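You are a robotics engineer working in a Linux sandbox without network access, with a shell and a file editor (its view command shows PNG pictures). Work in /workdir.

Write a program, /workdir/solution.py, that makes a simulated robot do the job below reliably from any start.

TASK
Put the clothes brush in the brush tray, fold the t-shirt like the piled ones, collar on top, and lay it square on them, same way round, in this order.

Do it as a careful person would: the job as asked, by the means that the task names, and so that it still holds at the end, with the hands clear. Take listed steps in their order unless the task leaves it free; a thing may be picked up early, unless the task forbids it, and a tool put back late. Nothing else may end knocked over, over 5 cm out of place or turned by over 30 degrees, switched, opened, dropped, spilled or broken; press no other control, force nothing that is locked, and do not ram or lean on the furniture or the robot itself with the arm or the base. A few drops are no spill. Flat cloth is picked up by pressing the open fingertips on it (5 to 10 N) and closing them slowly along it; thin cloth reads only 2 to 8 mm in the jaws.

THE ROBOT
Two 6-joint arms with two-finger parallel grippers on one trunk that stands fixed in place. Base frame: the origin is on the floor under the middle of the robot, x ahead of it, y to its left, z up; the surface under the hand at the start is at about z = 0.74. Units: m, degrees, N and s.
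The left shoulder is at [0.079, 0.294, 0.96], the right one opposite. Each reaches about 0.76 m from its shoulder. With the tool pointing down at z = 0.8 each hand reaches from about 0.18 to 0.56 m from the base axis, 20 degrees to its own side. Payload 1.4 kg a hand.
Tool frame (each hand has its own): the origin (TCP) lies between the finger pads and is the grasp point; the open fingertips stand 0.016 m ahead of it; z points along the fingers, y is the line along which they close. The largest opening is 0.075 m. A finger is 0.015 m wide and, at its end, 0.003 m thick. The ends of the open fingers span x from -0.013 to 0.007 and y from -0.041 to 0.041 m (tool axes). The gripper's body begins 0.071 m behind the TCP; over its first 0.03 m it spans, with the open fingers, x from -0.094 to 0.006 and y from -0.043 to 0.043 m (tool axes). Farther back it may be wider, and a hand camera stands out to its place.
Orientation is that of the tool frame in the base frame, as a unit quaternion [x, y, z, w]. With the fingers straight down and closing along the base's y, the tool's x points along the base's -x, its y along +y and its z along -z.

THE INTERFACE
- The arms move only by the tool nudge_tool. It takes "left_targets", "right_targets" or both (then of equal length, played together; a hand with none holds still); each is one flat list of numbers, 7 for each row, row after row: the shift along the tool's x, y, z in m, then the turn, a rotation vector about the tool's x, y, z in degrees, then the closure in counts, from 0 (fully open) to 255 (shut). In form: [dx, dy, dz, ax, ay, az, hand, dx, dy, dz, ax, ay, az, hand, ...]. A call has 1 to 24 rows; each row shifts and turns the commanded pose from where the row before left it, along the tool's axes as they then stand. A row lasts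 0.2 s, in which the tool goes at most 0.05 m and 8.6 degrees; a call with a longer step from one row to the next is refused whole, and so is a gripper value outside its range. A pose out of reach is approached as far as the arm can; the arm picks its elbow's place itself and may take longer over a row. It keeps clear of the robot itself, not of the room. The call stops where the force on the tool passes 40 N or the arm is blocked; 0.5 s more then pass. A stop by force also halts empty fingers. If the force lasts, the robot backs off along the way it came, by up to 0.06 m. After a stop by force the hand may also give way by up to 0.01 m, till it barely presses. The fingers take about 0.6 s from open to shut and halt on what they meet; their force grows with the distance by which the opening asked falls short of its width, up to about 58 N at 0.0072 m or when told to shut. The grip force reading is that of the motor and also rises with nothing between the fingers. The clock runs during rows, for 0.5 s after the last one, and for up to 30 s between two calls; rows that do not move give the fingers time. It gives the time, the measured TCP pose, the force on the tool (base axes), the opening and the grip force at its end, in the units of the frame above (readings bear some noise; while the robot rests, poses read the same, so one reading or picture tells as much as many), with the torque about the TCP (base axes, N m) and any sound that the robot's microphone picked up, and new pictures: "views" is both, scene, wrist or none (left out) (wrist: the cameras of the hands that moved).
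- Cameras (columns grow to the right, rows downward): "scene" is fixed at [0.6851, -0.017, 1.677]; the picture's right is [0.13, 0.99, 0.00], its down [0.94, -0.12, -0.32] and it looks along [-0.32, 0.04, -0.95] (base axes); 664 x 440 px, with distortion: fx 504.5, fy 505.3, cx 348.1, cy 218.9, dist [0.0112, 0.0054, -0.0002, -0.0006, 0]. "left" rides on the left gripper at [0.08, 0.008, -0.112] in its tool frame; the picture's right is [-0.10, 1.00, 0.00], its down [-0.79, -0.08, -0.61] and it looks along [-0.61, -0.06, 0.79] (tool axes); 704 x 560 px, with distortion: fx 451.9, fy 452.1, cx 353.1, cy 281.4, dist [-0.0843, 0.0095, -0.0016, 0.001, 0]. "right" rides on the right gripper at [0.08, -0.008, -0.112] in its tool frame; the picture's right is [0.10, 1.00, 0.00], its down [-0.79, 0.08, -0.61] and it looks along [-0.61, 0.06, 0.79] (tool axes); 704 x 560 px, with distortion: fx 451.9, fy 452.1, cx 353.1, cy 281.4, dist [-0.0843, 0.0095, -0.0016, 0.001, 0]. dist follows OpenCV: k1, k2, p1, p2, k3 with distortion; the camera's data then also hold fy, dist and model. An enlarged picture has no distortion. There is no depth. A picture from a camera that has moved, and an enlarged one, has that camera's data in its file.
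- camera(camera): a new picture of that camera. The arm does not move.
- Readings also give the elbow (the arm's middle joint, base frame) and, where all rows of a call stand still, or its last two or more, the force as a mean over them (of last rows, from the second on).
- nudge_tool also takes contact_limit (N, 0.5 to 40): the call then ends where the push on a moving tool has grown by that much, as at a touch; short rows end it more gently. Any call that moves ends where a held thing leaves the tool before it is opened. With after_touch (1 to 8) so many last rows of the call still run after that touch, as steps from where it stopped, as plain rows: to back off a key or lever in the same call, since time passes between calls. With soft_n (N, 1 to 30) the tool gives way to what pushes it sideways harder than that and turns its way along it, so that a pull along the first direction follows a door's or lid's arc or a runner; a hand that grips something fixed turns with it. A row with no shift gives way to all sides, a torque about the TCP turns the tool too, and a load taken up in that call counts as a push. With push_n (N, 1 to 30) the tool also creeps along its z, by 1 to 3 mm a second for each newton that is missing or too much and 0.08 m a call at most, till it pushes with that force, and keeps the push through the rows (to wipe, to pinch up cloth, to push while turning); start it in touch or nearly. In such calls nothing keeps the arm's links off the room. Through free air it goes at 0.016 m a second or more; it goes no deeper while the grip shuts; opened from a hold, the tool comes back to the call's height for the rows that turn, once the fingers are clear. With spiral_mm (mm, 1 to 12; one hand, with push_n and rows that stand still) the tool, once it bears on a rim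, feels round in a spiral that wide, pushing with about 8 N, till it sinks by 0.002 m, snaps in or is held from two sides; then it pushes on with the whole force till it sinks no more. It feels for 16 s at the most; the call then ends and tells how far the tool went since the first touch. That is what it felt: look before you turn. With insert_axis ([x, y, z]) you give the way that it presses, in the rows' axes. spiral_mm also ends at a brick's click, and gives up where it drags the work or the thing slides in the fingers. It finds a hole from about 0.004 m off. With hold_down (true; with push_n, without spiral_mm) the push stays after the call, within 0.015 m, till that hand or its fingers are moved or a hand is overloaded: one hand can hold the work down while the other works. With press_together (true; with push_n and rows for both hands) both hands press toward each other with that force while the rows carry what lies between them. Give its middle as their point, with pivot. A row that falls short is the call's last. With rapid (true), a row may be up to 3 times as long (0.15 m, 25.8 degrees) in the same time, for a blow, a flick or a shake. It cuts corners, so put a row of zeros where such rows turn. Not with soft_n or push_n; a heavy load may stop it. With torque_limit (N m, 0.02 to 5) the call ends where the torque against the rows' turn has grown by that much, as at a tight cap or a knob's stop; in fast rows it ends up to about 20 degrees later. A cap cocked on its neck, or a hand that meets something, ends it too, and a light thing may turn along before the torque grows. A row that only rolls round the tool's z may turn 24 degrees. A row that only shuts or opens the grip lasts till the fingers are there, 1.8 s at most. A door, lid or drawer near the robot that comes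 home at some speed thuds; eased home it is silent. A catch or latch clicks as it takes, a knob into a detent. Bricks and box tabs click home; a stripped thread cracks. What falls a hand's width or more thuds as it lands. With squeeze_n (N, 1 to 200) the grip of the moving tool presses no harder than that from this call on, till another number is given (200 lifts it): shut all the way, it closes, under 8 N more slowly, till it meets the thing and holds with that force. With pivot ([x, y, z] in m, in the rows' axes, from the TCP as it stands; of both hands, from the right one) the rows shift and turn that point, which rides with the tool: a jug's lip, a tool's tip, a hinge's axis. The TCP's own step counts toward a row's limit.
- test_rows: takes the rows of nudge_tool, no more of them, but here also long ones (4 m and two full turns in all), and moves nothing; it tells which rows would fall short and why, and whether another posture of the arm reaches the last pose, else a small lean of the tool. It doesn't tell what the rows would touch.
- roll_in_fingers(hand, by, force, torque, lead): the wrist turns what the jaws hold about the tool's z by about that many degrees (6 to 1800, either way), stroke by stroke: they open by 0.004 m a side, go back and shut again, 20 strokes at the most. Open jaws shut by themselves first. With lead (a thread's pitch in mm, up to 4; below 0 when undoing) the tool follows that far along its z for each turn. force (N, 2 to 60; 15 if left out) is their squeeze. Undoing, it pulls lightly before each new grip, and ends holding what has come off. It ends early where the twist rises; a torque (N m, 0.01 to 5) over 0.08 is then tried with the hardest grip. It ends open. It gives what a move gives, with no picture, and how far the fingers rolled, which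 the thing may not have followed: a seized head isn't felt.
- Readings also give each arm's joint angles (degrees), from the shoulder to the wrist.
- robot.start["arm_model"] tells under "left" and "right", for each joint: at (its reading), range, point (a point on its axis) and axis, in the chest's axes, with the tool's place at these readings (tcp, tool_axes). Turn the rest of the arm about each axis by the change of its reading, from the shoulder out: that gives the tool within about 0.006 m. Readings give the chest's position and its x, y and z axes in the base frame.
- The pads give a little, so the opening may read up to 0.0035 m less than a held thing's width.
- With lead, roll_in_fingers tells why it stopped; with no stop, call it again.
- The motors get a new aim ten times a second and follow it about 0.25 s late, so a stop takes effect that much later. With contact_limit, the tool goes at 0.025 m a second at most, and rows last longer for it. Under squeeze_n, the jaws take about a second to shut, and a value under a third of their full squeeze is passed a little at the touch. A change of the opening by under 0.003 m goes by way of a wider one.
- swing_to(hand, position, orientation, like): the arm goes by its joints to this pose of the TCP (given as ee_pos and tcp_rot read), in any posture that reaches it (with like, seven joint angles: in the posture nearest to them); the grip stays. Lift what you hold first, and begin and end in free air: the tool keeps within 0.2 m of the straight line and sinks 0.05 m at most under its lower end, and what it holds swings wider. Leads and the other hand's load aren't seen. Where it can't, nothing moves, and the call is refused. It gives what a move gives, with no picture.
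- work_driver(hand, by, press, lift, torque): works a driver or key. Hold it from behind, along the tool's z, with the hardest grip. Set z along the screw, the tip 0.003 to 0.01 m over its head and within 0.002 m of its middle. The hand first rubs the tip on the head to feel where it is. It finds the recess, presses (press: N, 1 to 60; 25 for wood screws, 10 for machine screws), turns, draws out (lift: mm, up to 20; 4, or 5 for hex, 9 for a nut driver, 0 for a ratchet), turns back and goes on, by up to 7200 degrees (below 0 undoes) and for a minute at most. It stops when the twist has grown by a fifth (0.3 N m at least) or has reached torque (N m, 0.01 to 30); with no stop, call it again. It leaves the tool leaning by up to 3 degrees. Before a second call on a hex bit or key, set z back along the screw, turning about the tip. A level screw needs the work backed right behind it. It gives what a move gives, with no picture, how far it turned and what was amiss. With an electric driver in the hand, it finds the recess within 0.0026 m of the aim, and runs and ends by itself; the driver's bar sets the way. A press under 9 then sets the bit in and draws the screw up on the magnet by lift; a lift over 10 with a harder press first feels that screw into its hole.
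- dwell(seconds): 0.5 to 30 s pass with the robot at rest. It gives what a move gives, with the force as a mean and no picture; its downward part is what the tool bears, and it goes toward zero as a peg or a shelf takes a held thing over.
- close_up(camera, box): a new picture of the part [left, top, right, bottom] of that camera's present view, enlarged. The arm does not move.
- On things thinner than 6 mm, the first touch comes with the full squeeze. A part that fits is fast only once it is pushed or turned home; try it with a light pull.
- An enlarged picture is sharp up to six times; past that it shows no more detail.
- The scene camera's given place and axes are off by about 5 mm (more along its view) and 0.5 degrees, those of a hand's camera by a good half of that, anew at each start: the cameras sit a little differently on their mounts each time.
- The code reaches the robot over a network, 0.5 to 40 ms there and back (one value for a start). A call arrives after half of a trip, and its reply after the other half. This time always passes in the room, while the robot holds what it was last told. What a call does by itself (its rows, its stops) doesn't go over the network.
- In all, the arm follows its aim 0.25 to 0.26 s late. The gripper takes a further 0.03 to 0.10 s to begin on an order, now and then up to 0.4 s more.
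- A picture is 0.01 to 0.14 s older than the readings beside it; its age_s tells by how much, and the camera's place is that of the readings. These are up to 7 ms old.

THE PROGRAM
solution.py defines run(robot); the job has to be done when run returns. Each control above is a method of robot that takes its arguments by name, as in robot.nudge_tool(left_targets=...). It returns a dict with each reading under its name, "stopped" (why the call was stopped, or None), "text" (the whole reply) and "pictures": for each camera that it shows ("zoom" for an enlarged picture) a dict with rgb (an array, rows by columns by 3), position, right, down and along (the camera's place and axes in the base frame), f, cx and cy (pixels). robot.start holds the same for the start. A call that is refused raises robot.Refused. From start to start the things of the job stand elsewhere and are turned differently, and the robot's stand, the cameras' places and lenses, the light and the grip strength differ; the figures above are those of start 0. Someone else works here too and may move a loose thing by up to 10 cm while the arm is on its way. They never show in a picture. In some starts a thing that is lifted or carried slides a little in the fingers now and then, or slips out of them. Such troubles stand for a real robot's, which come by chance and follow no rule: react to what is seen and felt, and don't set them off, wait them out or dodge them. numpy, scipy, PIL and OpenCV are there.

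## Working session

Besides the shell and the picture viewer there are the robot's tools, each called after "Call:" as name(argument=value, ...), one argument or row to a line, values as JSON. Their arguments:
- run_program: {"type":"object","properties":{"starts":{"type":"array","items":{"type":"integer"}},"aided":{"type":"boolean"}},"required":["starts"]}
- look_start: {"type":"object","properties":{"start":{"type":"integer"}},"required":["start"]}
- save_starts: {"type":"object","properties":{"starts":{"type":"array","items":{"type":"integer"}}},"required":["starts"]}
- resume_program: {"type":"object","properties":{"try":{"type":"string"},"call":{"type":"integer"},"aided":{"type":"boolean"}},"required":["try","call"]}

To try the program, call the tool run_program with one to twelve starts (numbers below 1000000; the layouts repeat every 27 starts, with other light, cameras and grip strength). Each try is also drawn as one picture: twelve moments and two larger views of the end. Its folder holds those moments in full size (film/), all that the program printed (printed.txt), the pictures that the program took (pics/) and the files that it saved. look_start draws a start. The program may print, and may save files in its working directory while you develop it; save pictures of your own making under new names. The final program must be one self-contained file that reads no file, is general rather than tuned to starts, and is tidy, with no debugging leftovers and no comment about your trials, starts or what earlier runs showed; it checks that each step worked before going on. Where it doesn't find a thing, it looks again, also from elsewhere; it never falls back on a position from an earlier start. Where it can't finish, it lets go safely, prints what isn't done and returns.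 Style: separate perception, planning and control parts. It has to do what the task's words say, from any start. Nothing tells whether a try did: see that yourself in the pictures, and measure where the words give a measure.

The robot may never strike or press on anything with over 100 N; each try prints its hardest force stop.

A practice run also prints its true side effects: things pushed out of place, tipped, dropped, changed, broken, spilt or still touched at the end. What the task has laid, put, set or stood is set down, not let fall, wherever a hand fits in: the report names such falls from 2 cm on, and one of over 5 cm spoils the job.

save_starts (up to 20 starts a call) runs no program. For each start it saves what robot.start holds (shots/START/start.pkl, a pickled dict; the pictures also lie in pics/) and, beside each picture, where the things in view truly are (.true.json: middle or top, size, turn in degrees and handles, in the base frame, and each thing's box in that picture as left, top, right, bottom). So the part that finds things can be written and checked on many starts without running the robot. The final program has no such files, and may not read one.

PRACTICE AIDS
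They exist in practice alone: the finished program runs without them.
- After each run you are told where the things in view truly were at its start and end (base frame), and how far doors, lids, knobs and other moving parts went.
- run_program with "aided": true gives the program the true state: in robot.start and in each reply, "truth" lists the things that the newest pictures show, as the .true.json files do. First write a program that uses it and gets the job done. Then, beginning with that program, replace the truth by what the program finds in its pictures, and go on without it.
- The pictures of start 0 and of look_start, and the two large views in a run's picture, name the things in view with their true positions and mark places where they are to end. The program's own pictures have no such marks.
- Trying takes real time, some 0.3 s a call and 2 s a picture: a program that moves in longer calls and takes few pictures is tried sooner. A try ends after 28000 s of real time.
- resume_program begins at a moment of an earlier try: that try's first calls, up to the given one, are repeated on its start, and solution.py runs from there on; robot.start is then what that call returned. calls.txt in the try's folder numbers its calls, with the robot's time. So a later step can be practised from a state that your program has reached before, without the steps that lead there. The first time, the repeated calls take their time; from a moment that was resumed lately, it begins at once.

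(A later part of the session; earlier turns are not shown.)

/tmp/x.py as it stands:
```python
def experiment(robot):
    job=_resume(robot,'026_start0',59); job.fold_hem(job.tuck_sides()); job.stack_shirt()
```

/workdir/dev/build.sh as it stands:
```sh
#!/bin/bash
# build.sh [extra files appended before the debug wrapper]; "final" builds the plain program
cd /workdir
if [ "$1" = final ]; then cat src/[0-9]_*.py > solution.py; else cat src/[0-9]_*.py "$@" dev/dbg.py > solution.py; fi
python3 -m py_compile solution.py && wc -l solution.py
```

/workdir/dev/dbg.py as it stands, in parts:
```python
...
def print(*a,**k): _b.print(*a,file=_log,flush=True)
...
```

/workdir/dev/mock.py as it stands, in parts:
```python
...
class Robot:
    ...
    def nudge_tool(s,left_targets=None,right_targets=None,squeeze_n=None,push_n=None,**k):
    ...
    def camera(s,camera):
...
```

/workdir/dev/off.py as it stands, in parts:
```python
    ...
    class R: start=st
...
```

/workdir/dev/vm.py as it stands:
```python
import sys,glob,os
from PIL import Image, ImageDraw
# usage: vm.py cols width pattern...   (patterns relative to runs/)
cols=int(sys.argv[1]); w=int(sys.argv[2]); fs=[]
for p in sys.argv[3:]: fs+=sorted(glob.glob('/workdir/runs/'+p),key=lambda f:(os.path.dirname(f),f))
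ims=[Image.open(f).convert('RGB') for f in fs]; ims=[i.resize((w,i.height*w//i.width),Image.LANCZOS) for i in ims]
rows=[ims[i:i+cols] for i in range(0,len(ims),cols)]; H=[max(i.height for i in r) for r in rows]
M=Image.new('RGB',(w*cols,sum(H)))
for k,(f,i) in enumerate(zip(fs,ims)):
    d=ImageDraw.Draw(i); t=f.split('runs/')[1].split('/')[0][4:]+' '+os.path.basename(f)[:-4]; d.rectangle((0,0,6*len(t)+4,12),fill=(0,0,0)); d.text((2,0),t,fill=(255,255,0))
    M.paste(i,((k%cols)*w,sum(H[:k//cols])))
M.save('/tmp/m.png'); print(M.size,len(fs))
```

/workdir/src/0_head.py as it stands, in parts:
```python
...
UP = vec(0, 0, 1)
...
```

Call:
resume_program(
  try="036_start116",
  call=51,
  aided=true,
)

```text
start 116: the program ran to its end; ended at 54 s after 3 calls; force stops 0; side effects: vt brush is still touched; picture: runs/038_start116/film.png
truly, at the start (base frame, m): clothes brush middle [0.467, 0.062, 0.761], turned 0.0 degrees; brush tray top [0.658, -0.272, 0.744], turned -99.0 degrees; purple t-shirt middle [0.469, 0.14, 0.742], its own corners (two of the hem, then the upper outer ends) [[0.209, -0.042, 0.742], [0.209, 0.322, 0.743], [0.596, 0.415, 0.743], [0.596, -0.135, 0.743]], the middle of its top edge [0.693, 0.14, 0.742], 100% lying open; folded purple t-shirt middle [0.332, -0.261, 0.792], turned -92.0 degrees; folded purple t-shirt middle [0.329, -0.262, 0.771], turned -91.0 degrees; folded purple t-shirt middle [0.335, -0.27, 0.75], turned -94.0 degrees; brush tray middle [0.658, -0.272, 0.752], turned -99.0 degrees
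truly, at the end (base frame, m): clothes brush middle [0.482, 0.101, 0.761], turned -4.0 degrees; brush tray top [0.658, -0.272, 0.744], turned -99.0 degrees; purple t-shirt middle [0.464, 0.109, 0.743], its own corners (two of the hem, then the upper outer ends) [[0.202, -0.058, 0.742], [0.228, 0.303, 0.743], [0.584, 0.367, 0.743], [0.59, -0.146, 0.742]], the middle of its top edge [0.684, 0.095, 0.742], 96% lying open; folded purple t-shirt middle [0.332, -0.261, 0.792], turned -92.0 degrees; folded purple t-shirt middle [0.335, -0.27, 0.75], turned -94.0 degrees; brush tray middle [0.658, -0.272, 0.752], turned -99.0 degrees
{'right_ee_pos': [0.4738, 0.0916, 0.7801], 'right_tcp_rot': [0.03, 0.979, 0.098, 0.178], 'right_contact_force': [-0.6, -0.5, 1.4], 'right_mean force': [-2.16, -1.54, 1.15], 'right_ft_torque': [0.02, -0.01, 0.0], 'right_finger_gap': 0.0426, 'right_grasp_force': 16.3, 'right_joint angles': [42.0, 64.8, 0.0, 51.9, 40.5, 95.8, 44.3], 'right_elbow': [0.2502, -0.1255, 1.0702], "right joints allow a turn about the tool's z of": [70.0, -160.0]}
[-1. 20. 12.]
[{'name': 'clothes brush', 'centre': [0.482, 0.101, 0.761], 'size': [0.12, 0.042, 0.035], 'yaw': -4.0, 'tilt': 6, 'foot_top_z': [0.741, 0.781]}, {'name': 'brush tray', 'top': [0.658, -0.272, 0.744], 'size': [0.18, 0.09], 'yaw': -99.0}, {'name': 'brush tray', 'centre': [0.658, -0.272, 0.752], 'size': [0.19, 0.1, 0.025], 'yaw': -99.0, 'tilt': 0, 'foot_top_z': [0.74, 0.765]}]
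[{'name': 'clothes brush', 'centre': [0.482, 0.101, 0.761], 'size': [0.12, 0.042, 0.035], 'yaw': -4.0, 'tilt': 6, 'foot_top_z': [0.741, 0.781]}]
```

```bash
cd /workdir; python3 dev/vm.py 2 760 '038_start116/a_*.jpg'
```

```text
(1520, 604) 2
```

View /tmp/m.png

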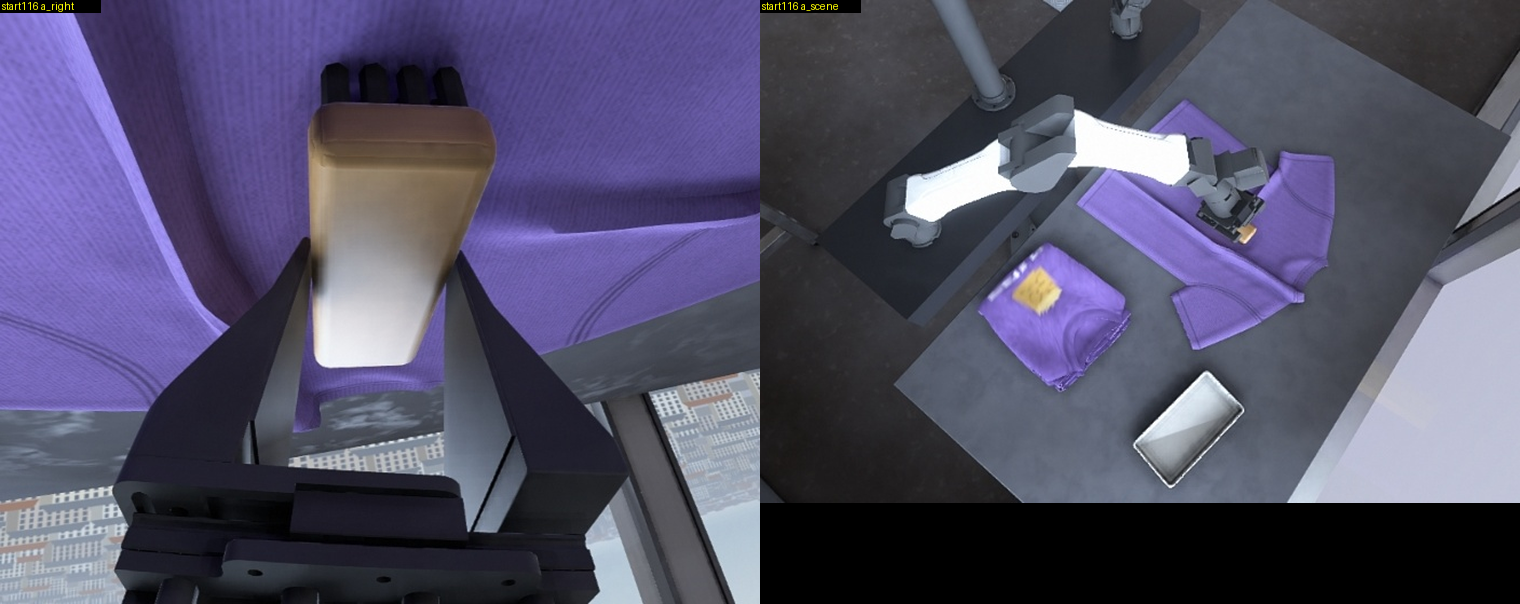

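Call:
resume_program(
  try="036_start116",
  call=50,
  aided=true,
)

```text
start 116: the program ran to its end; ended at 51 s after 3 calls; force stops 0; side effects: none; picture: runs/039_start116/film.png
truly, at the start (base frame, m): clothes brush middle [0.467, 0.062, 0.761], turned 0.0 degrees; brush tray top [0.658, -0.272, 0.744], turned -99.0 degrees; purple t-shirt middle [0.469, 0.14, 0.742], its own corners (two of the hem, then the upper outer ends) [[0.209, -0.042, 0.742], [0.209, 0.322, 0.743], [0.596, 0.415, 0.743], [0.596, -0.135, 0.743]], the middle of its top edge [0.693, 0.14, 0.742], 100% lying open; folded purple t-shirt middle [0.332, -0.261, 0.792], turned -92.0 degrees; folded purple t-shirt middle [0.329, -0.262, 0.771], turned -91.0 degrees; folded purple t-shirt middle [0.335, -0.27, 0.75], turned -94.0 degrees; brush tray middle [0.658, -0.272, 0.752], turned -99.0 degrees
truly, at the end (base frame, m): clothes brush middle [0.478, 0.089, 0.761], turned -3.0 degrees; brush tray top [0.658, -0.272, 0.744], turned -99.0 degrees; purple t-shirt middle [0.469, 0.14, 0.742], its own corners (two of the hem, then the upper outer ends) [[0.21, -0.042, 0.742], [0.209, 0.322, 0.742], [0.596, 0.415, 0.742], [0.596, -0.134, 0.742]], the middle of its top edge [0.693, 0.14, 0.742], 100% lying open; folded purple t-shirt middle [0.332, -0.261, 0.792], turned -92.0 degrees; folded purple t-shirt middle [0.335, -0.27, 0.75], turned -94.0 degrees; brush tray middle [0.658, -0.272, 0.752], turned -99.0 degrees
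{'right_ee_pos': [0.4672, 0.0837, 0.7791], 'right_tcp_rot': [0.031, 0.982, 0.083, 0.168], 'right_contact_force': [-6.5, -5.2, 1.4], 'right_ft_torque': [-0.06, 0.02, -0.04], 'right_finger_gap': 0.0644, 'right_grasp_force': 0.0, 'right_joint angles': [42.0, 64.2, 0.0, 52.7, 42.4, 96.3, 44.5], 'right_elbow': [0.2492, -0.1255, 1.0754], "right joints allow a turn about the tool's z of": [70.0, -160.0]}
[-2. 19. 10.]
[{'name': 'clothes brush', 'centre': [0.478, 0.089, 0.761], 'size': [0.12, 0.042, 0.035], 'yaw': -3.0, 'tilt': 0, 'foot_top_z': [0.744, 0.779]}, {'name': 'brush tray', 'top': [0.658, -0.272, 0.744], 'size': [0.18, 0.09], 'yaw': -99.0}, {'name': 'brush tray', 'centre': [0.658, -0.272, 0.752], 'size': [0.19, 0.1, 0.025], 'yaw': -99.0, 'tilt': 0, 'foot_top_z': [0.74, 0.765]}]
[{'name': 'clothes brush', 'centre': [0.478, 0.089, 0.761], 'size': [0.12, 0.042, 0.035], 'yaw': -3.0, 'tilt': 0, 'foot_top_z': [0.744, 0.779]}]
```

```bash
cd /workdir; cat > /tmp/x_g.py <<'E'
def experiment(robot):
    r=robot.r; s=robot.start; R=Rotation.from_quat(s['right_tcp_rot']).as_matrix(); up=R.T@UP
    def rows(*spec): return [float(x) for dz,g in spec for x in (*(up*dz),0,0,0,g)]
    def show(tag,rep):
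        c=r.camera(camera='scene'); T={t['name']:t for t in c['truth']}
        b=T.get('clothes brush',{}); sh=T['purple t-shirt']
        _b.print(tag,rep['clock'],rep['right_ee_pos'],rep['right_finger_gap'],rep['right_grasp_force'],rep['stopped'],b.get('centre'),b.get('tilt'),sh['centre'],sh['lies_open'])
    deeper,squeeze,wait=VARIANT
    if deeper: show('down',r.nudge_tool(right_targets=rows((-deeper,37))))
    show('lift',r.nudge_tool(right_targets=rows(*[(0.001,255)]*wait,(0.003,255),(0.004,255),(0.008,255),(0.015,255),(0.015,255)),squeeze_n=squeeze))
E
(echo 'VARIANT=(0.007,20,4)'; cat /tmp/x_g.py) > /tmp/x.py; dev/build.sh /tmp/x.py
```

```text
1372 solution.py
```

Call:
resume_program(
  try="036_start116",
  call=50,
  aided=true,
)

```text
start 116: the program ran to its end; ended at 56 s after 4 calls; force stops 0; side effects: vt brush is still touched; picture: runs/040_start116/film.png
truly, at the start (base frame, m): clothes brush middle [0.467, 0.062, 0.761], turned 0.0 degrees; brush tray top [0.658, -0.272, 0.744], turned -99.0 degrees; purple t-shirt middle [0.469, 0.14, 0.742], its own corners (two of the hem, then the upper outer ends) [[0.209, -0.042, 0.742], [0.209, 0.322, 0.743], [0.596, 0.415, 0.743], [0.596, -0.135, 0.743]], the middle of its top edge [0.693, 0.14, 0.742], 100% lying open; folded purple t-shirt middle [0.332, -0.261, 0.792], turned -92.0 degrees; folded purple t-shirt middle [0.329, -0.262, 0.771], turned -91.0 degrees; folded purple t-shirt middle [0.335, -0.27, 0.75], turned -94.0 degrees; brush tray middle [0.658, -0.272, 0.752], turned -99.0 degrees
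truly, at the end (base frame, m): clothes brush middle [0.477, 0.093, 0.803], turned -3.0 degrees; brush tray top [0.658, -0.272, 0.744], turned -99.0 degrees; purple t-shirt middle [0.469, 0.14, 0.742], its own corners (two of the hem, then the upper outer ends) [[0.21, -0.042, 0.742], [0.209, 0.322, 0.742], [0.596, 0.415, 0.742], [0.596, -0.134, 0.742]], the middle of its top edge [0.693, 0.14, 0.742], 100% lying open; folded purple t-shirt middle [0.332, -0.261, 0.792], turned -92.0 degrees; folded purple t-shirt middle [0.335, -0.27, 0.75], turned -94.0 degrees; brush tray middle [0.658, -0.272, 0.752], turned -99.0 degrees
down 51.7 [0.4679, 0.0846, 0.7715] 0.0644 0.0 None [0.478, 0.089, 0.761] 0 [0.469, 0.14, 0.742] 1.0
lift 55.7 [0.4698, 0.0862, 0.8154] 0.0433 16.6 None [0.477, 0.093, 0.803] 3 [0.469, 0.14, 0.742] 1.0
```

```bash
cd /workdir; wc -l src/*.py; cat src/0_head.py src/1_see.py
```

```text
  142 src/0_head.py
  259 src/1_see.py
  262 src/2_plan.py
  260 src/3_ctl.py
  326 src/4_job.py
 1249 total
"""Put the clothes brush in its tray, fold the t-shirt and lay it on the pile.

The shirt lies face down with its collar away from the robot. Its sides are
folded in by the cuffs and its hem is folded up to the collar. The packet is
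then spun half round on the table and turned over onto the pile, so that it
ends face up with the collar at the far side, like the piled ones.

Lengths are in metres and angles in degrees, in the robot's base frame.
"""
import contextlib
import functools
import itertools
from collections import namedtuple

import cv2
import numpy as np
from scipy import ndimage
from scipy.optimize import least_squares
from scipy.spatial.transform import Rotation

TABLE = 0.74
BRUSH_SIZE = (0.12, 0.042)
BRUSH_TOP = 0.779
TRAY_SIZE = (0.19, 0.10)
TRAY_TOP = 0.765
PILE_TOP = 0.802
# Left halves of outlines, as (distance towards the collar, distance to the left):
# a piled shirt's from its middle, the flat shirt's from the middle of its hem.
PILE_HALF = [(-0.122, 0.0), (-0.117, 0.09), (-0.04, 0.101), (0.07, 0.106), (0.111, 0.088),
             (0.111, 0.0)]
SHIRT_HALF = [(0.0, 0.0), (0.0, 0.182), (0.295, 0.183), (0.28, 0.222), (0.385, 0.28),
              (0.458, 0.158), (0.488, 0.07), (0.503, 0.057), (0.486, 0.0)]
CUFF = (0.34, 0.255)    # the middle of the left cuff
CUFF_SLANT = 30         # between a cuff's edge and the shirt's length
HALF_WIDTH = 0.103      # of a folded shirt

CARRY = 0.825           # height of the TCP at which the brush just clears the tray
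FULL_GAP = 0.075
CLOTH_GAP = 0.001       # shut jaws read more than this with cloth between them
PRESS = 6               # newtons on cloth that is being pinched
TIP = 0.016             # the fingertips stand this far ahead of the TCP
# How far a hand (three wrist joints, TCP) and the scene camera (turn, shift) tend to be off.
HAND_SPREADS = [3, 2, 3, 0.005, 0.005, 0.005]
SCENE_SPREADS = [0.4, 0.4, 0.4, 0.004, 0.004, 0.009]


class Failed(Exception):
    """A step could not be done."""


# ---------------------------------------------------------------- geometry

def vec(*values):
    return np.array(values, float)


UP = vec(0, 0, 1)
FLAT = vec(1, 1, 0)


def unit(v):
    return v / np.linalg.norm(v, axis=-1, keepdims=True)


def towards(heading):
    return vec(np.cos(np.radians(heading)), np.sin(np.radians(heading)), 0)


def heading_of(v):
    return np.degrees(np.arctan2(v[1], v[0]))


def wrapped(angle, period=360):
    return (angle + period / 2) % period - period / 2


def at_height(point, z):
    return vec(point[0], point[1], z)


def corners(xs, ys, zs):
    return np.array(list(itertools.product(xs, ys, zs)), float)


def turn_about(axis, angle):
    return Rotation.from_rotvec(unit(axis) * angle, degrees=True).as_matrix()


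def rigid(turn, pivot, shift=0.0):
    """The 4x4 motion that turns by a rotation vector about `pivot` and then shifts."""
    motion = np.eye(4)
    motion[:3, :3] = Rotation.from_rotvec(turn, degrees=True).as_matrix()
    motion[:3, 3] = pivot - motion[:3, :3] @ pivot + shift
    return motion


def moved(motion, points):
    return points @ motion[:3, :3].T + motion[:3, 3]


def turn_between(first, second):
    """Rotation vector from one orientation to another, in the first one's axes."""
    return Rotation.from_matrix(first.T @ second).as_rotvec(degrees=True)


def between(first, second, share):
    """The orientation that lies this share of the way from one to another."""
    turn = Rotation.from_rotvec(share * turn_between(first, second), degrees=True)
    return first @ turn.as_matrix()


def tool(yaw, lean=0.0, side=0.0):
    """Fingers down and closing across `yaw`; `lean` points them along it, `side` to its left."""
    turn = Rotation.from_euler("ZXY", [yaw, side, -lean], degrees=True)
    return turn.as_matrix() @ np.diag([-1.0, 1.0, -1.0])


class Place(namedtuple("Place", "x y heading")):
    """Where a thing lies on the table."""

    def at(self, ahead=0.0, left=0.0, z=TABLE):
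        return vec(self.x, self.y, z) + ahead * self.ahead + left * self.left

    def local(self, points):
        """How far ahead and how far to the left the points are."""
        return (points - self.at()) @ self.ahead, (points - self.at()) @ self.left

    def shifted(self, shift):
        return Place(self.x + shift[0], self.y + shift[1], self.heading)

    def distance(self, other):
        return np.hypot(self.x - other.x, self.y - other.y)

    @property
    def ahead(self):
        return towards(self.heading)

    @property
    def left(self):
        return towards(self.heading + 90)


# -------------------------------------------------------------- perception

def ramp(values, zero, one):
    return np.clip((values - zero) / (one - zero), 0, 1)


class View:
    """One picture, as maps of how much each pixel looks like cloth, wood or the tray."""

    def __init__(self, picture, correction, obstacles):
        self.picture = picture
        self.correct(correction)
        rgb = cv2.GaussianBlur(picture["rgb"].astype(np.float32), (0, 0), 0.8)
        red, green, blue = cv2.split(rgb)
        level = (red + green + blue) / 3 + 10
        purple = (red + blue) / 2 - green
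        # Cloth pales in the sun, in the end to white; the table stays darker than that.
        plain, full = np.minimum(0.05 * level, 10), np.minimum(0.23 * level, 128 - green / 2)
        cloth = ramp(purple, plain, np.maximum(full, 2 * plain)) + ramp(red, 238, 250)
        wood = ramp((red - blue) / level, 0, 0.25)
        glare = 0.7 * ramp(purple / level, 0.09, 0.04) * ramp(red, 140, 180)
        self.maps = dict(cloth=np.minimum(cloth, 1), wood=wood, varnish=np.maximum(wood, glare),
                         light=np.where(purple > 0.158 * level, np.nan, 4 * np.log(level)))
        for points in obstacles:
            self.hide(points)

    def hide(self, points):
        """Leave out what the convex hull of these points covers."""
        column, row, ahead = self.project(points)
        if ahead.sum() > 2:
            hull = cv2.convexHull(np.int32([column[ahead], row[ahead]]).T)
            for image in self.maps.values():
                cv2.fillConvexPoly(image, hull, np.nan)
        return self

    def correct(self, motion):
        """Take the camera to be this motion away from its given place."""
        axes = np.array([self.picture[name] for name in ("right", "down", "along")])
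        self.eye = moved(motion, np.array(self.picture["position"]))
        self.axes = axes @ motion[:3, :3].T

    def project(self, points):
        """Column and row of each point, and whether it lies in front of the camera."""
        camera = self.picture
        local = np.float32(points - self.eye) @ np.float32(self.axes.T)
        depth = np.maximum(local[..., 2], 1e-3)
        x, y = local[..., 0] / depth, local[..., 1] / depth
        ahead = x * x + y * y < 4
        r2 = np.minimum(x * x + y * y, 4)
        k1, k2, p1, p2, k3 = np.float32(camera.get("dist", np.zeros(5)))
        gain = 1 + r2 * (k1 + r2 * (k2 + r2 * k3))
        x, y = (x * gain + 2 * p1 * x * y + p2 * (r2 + 2 * x * x),
                y * gain + 2 * p2 * x * y + p1 * (r2 + 2 * y * y))
        return (x * camera["f"] + camera["cx"],
                y * camera.get("fy", camera["f"]) + camera["cy"], ahead)

    def sample(self, look, points):
        """The map `look` at these points; NaN where they cannot be seen."""
        image = self.maps[look]
        column, row, ahead = self.project(points)
        seen = (ahead & (column >= 0) & (row >= 0)
                & (column < image.shape[1] - 1) & (row < image.shape[0] - 1))
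        values = image[np.int32(np.where(seen, row + 0.5, 0)),
                       np.int32(np.where(seen, column + 0.5, 0))]
        return np.where(seen, values, np.nan)

    def shows_cloth(self, spot):
        steps = np.linspace(-0.01, 0.01, 5)
        return mean_seen(self.sample("cloth", spot + corners(steps, steps, [0])), 0) > 0.7


def mean_seen(values, axis, share=0.0):
    """Mean of the values seen, scaled down where less than `share` of them are."""
    count = np.isfinite(values).sum(axis)
    return np.nansum(values, axis) / np.maximum(count, max(share * values.shape[axis], 1))


def find_edges(view, points, inward, span):
    """How far along `inward` the cloth begins, from each of the points; NaN where unseen."""
    pitch, width = 0.001, 6
    steps = np.arange(-span - width * pitch, span + width * pitch, pitch)
    cloth = view.sample("cloth", points[:, None] + steps[:, None] * inward[..., None, :])
    means = np.lib.stride_tricks.sliding_window_view(cloth, width, axis=1).mean(-1)
    rise = np.nan_to_num(means[:, width:] - means[:, :-width])
    offsets = steps[rise.argmax(1) + width] - pitch / 2
    return np.where(rise.max(1) > 0.4, offsets, np.nan)


class Shape:
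    """An upright thing, known by its outline (clockwise from above), height and looks."""

    def __init__(self, corners, heights, looks, spacing, contrast, depths=(1,)):
        self.depths = depths
        self.bottom, self.top = heights
        self.looks, self.contrast = looks, contrast
        points, normals = [], []
        for start, end in itertools.pairwise(np.array(corners)):
            count = max(1, round(np.linalg.norm(end - start) / spacing))
            along = unit(end - start)
            points += [start + (end - start) * (k + 0.5) / count for k in range(count)]
            normals += [(-along[1], along[0])] * count
        self.points = np.array(points) @ [1, 1j]
        self.normals = np.array(normals) @ [1, 1j]

    @classmethod
    def box(cls, size, *rest):
        signs = np.array([(-1, -1), (-1, 1), (1, 1), (1, -1), (-1, -1)])
        return cls(signs * size / 2, *rest)

    def outline(self, place):
        """Points of the outline at `place`, and the inward direction at each."""
        points = np.array([place.at(p.real, p.imag, self.top) for p in self.points])
        return points, np.array([-n.real * place.ahead - n.imag * place.left for n in self.normals])

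    def score(self, view, places, margin):
        """For each place, how much more a look shows just inside the silhouette than outside."""
        turn = np.exp(1j * np.radians(places[:, 2:]))
        points = places[:, :1] + 1j * places[:, 1:2] + turn * self.points
        normals = turn * self.normals
        eye = complex(*view.eye[:2])
        z = np.where(((eye - points) * normals.conj()).real > 0, self.bottom, self.top)

        def sample(look, offset):
            spots = points + offset * normals
            return view.sample(look, np.stack([spots.real, spots.imag, z], -1))

        def contrast(look):
            inside = np.fmax.reduce([sample(look, -share * margin) for share in self.depths])
            return mean_seen(np.clip(inside - sample(look, margin), -1, 1), 1, share=0.7)

        return np.max([contrast(look) for look in self.looks], axis=0)

    def fit(self, view, near, span, swing):
        """The best place within `span` and `swing` of the place `near`, and its score."""
        best, step, turn = np.array(near, float), 0.012, min(swing, 10.0)
        shifts = np.arange(-span, span + 1e-6, step)
        turns = np.arange(-swing, swing + 1e-6, turn)
        for margin in (0.012, 0.007, 0.004, 0.003):
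            places = best + np.stack(np.meshgrid(shifts, shifts, turns), -1).reshape(-1, 3)
            scores = np.concatenate([self.score(view, part, margin)
                                     for part in np.array_split(places, len(places) // 2000 + 1)])
            best = places[scores.argmax()]
            step, turn = step / 2.5, turn / 2.5
            shifts, turns = np.arange(-3, 4) * step, np.arange(-3, 4) * turn
        return Place(*best), self.score(view, best[None], 0.007)[0]

    def find(self, view, near, span, swing):
        """That best place; None if the fit is poor."""
        place, score = self.fit(view, near, span, swing)
        return place if score > self.contrast else None

    def follow(self, view, place):
        """`place`, unless the view, which may be partly hidden, shows the thing elsewhere."""
        elsewhere, score = self.fit(view, place, 0.132, 40)
        return elsewhere if score > max(0.5, self.fit(view, place, 0.012, 4)[1] + 0.25) else place


def mirrored(half):
    return half + [(ahead, -left) for ahead, left in half[-2::-1]]


LYING = (TABLE, TABLE + 0.003)
SHIRT = Shape(mirrored(SHIRT_HALF), LYING, ["cloth"], 0.012, 0.5)
SHIRT_LEFT = Shape([(0.0, -0.08)] + SHIRT_HALF[1:], LYING, ["cloth"], 0.015, 0.4)
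PILE = Shape(mirrored(PILE_HALF), (TABLE + 0.012, PILE_TOP - 0.007), ["cloth"], 0.02, 0.6)
BRUSH = Shape.box(BRUSH_SIZE, (BRUSH_TOP - 0.018, BRUSH_TOP), ["wood", "varnish"], 0.012, 0.45)
TRAY = Shape.box(TRAY_SIZE, (TABLE + 0.01, TRAY_TOP), ["light"], 0.018, 0.72, (0.2, 0.6, 1, 2))


class Patch:
    """The piece of cloth round `centre`, whatever its shape, as points that fill it.

    Later views fill in what earlier ones do not show; `unseen` is where its rim stays unknown.
    """

    def __init__(self, views, centre):
        steps = np.arange(-0.36, 0.36, 0.003)
        grid = centre + np.stack(np.meshgrid(steps, steps, [0.0]), -1)[:, :, 0]
        cloth = np.full(grid.shape[:2], np.nan)
        for view in views:
            cloth = np.where(np.isnan(cloth), view.sample("cloth", grid), cloth)
        pieces, _ = ndimage.label(ndimage.binary_opening(cloth > 0.5, iterations=2))
        middle = pieces[(np.linalg.norm(grid - centre, axis=-1) < 0.1) & (pieces > 0)]
        largest = np.bincount(middle, minlength=2)[1:].argmax() + 1
        piece = ndimage.binary_fill_holes(pieces == largest)
        self.points = grid[piece] if middle.size else np.empty((0, 3))
        self.unseen = grid[ndimage.binary_dilation(piece) & ~piece & np.isnan(cloth)]

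    def extent(self, origin, outward, width=0.008):
        """How far the cloth reaches from `origin` along `outward`, within `width` of that line."""
        offsets = self.points - origin
        near = abs(offsets @ np.cross(UP, outward)) < width
        return (offsets[near] @ outward).max(initial=0.0)

    def rectangle(self, heading):
        """Place (heading near `heading`), length and width of the rectangle round the cloth."""
        (x, y), _, angle = cv2.minAreaRect(np.float32(self.points[:, :2]))
        place = Place(x, y, heading + wrapped(angle - heading, 90))
        return (place, *(np.ptp(offsets) for offsets in place.local(self.points)))


def overhang(view, pile):
    """How far cloth stands out beyond the pile at least: ahead, behind, to the left and right."""
    points = Patch([view], pile.at()).points
    rise = (PILE_TOP + 0.03 - TABLE) / (view.eye[2] - TABLE)
    beyond = []
    for spots in (points, points + rise * (view.eye - points)):
        aheads, lefts = pile.local(spots)
        beyond.append([aheads - 0.111, -0.122 - aheads, lefts - 0.106, -0.106 - lefts])
    return np.min(beyond, axis=0).max(axis=1, initial=0.0)


Shot = namedtuple("Shot", "view correction")    # correction: camera errors -> its motion


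def calibrate(shots, shirt, spreads):
    """The errors that make the flat shirt's outline agree best with all the shots.

    `spreads` tells how large each error is expected to be. None if no good fit is found.
    """
    spreads = np.concatenate([spreads, [0.02, 0.02, 2.0]])
    points, inward = SHIRT.outline(shirt)

    def shirt_motion(errors):
        return rigid(errors[-1] * UP, points.mean(0), vec(*errors[-3:-1], 0))

    def misses(scaled, sightings):
        errors = scaled * spreads
        back = np.linalg.inv(shirt_motion(errors))
        result = []
        for shot, seen, found, weights in sightings:
            motion = back @ shot.correction(errors)
            eye = moved(motion, np.array(shot.view.picture["position"]))
            rays = moved(motion, found) - eye
            hits = eye + rays * (SHIRT.top - eye[2]) / rays[:, 2:]
            result.append(((hits - points[seen]) * inward[seen]).sum(1) * weights)
        return np.concatenate(result)

    def costs(scaled, sightings):
        miss = misses(scaled, sightings)
        return np.concatenate([0.3 * np.sign(miss) * np.sqrt(np.log1p(miss ** 2)), scaled])

    scaled = np.zeros(len(spreads))
    for span in (0.05, 0.025, 0.012, 0.008):
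        errors, sightings = scaled * spreads, []
        expected = moved(shirt_motion(errors), points)
        for shot in shots:
            motion = shot.correction(errors)
            shot.view.correct(motion)
            offsets = find_edges(shot.view, expected, inward, span)
            seen = np.isfinite(offsets)
            found = (expected + offsets[:, None] * inward)[seen]
            slant = np.linalg.norm(found - shot.view.eye, axis=1) / (shot.view.eye[2] - TABLE)
            sightings.append((shot, seen, moved(np.linalg.inv(motion), found),
                              1 / (0.15 * span * slant)))
        scaled = least_squares(costs, scaled, args=(sightings,), max_nfev=15).x
    return (scaled * spreads)[:-3] if np.median(abs(misses(scaled, sightings))) < 1.5 else None
```

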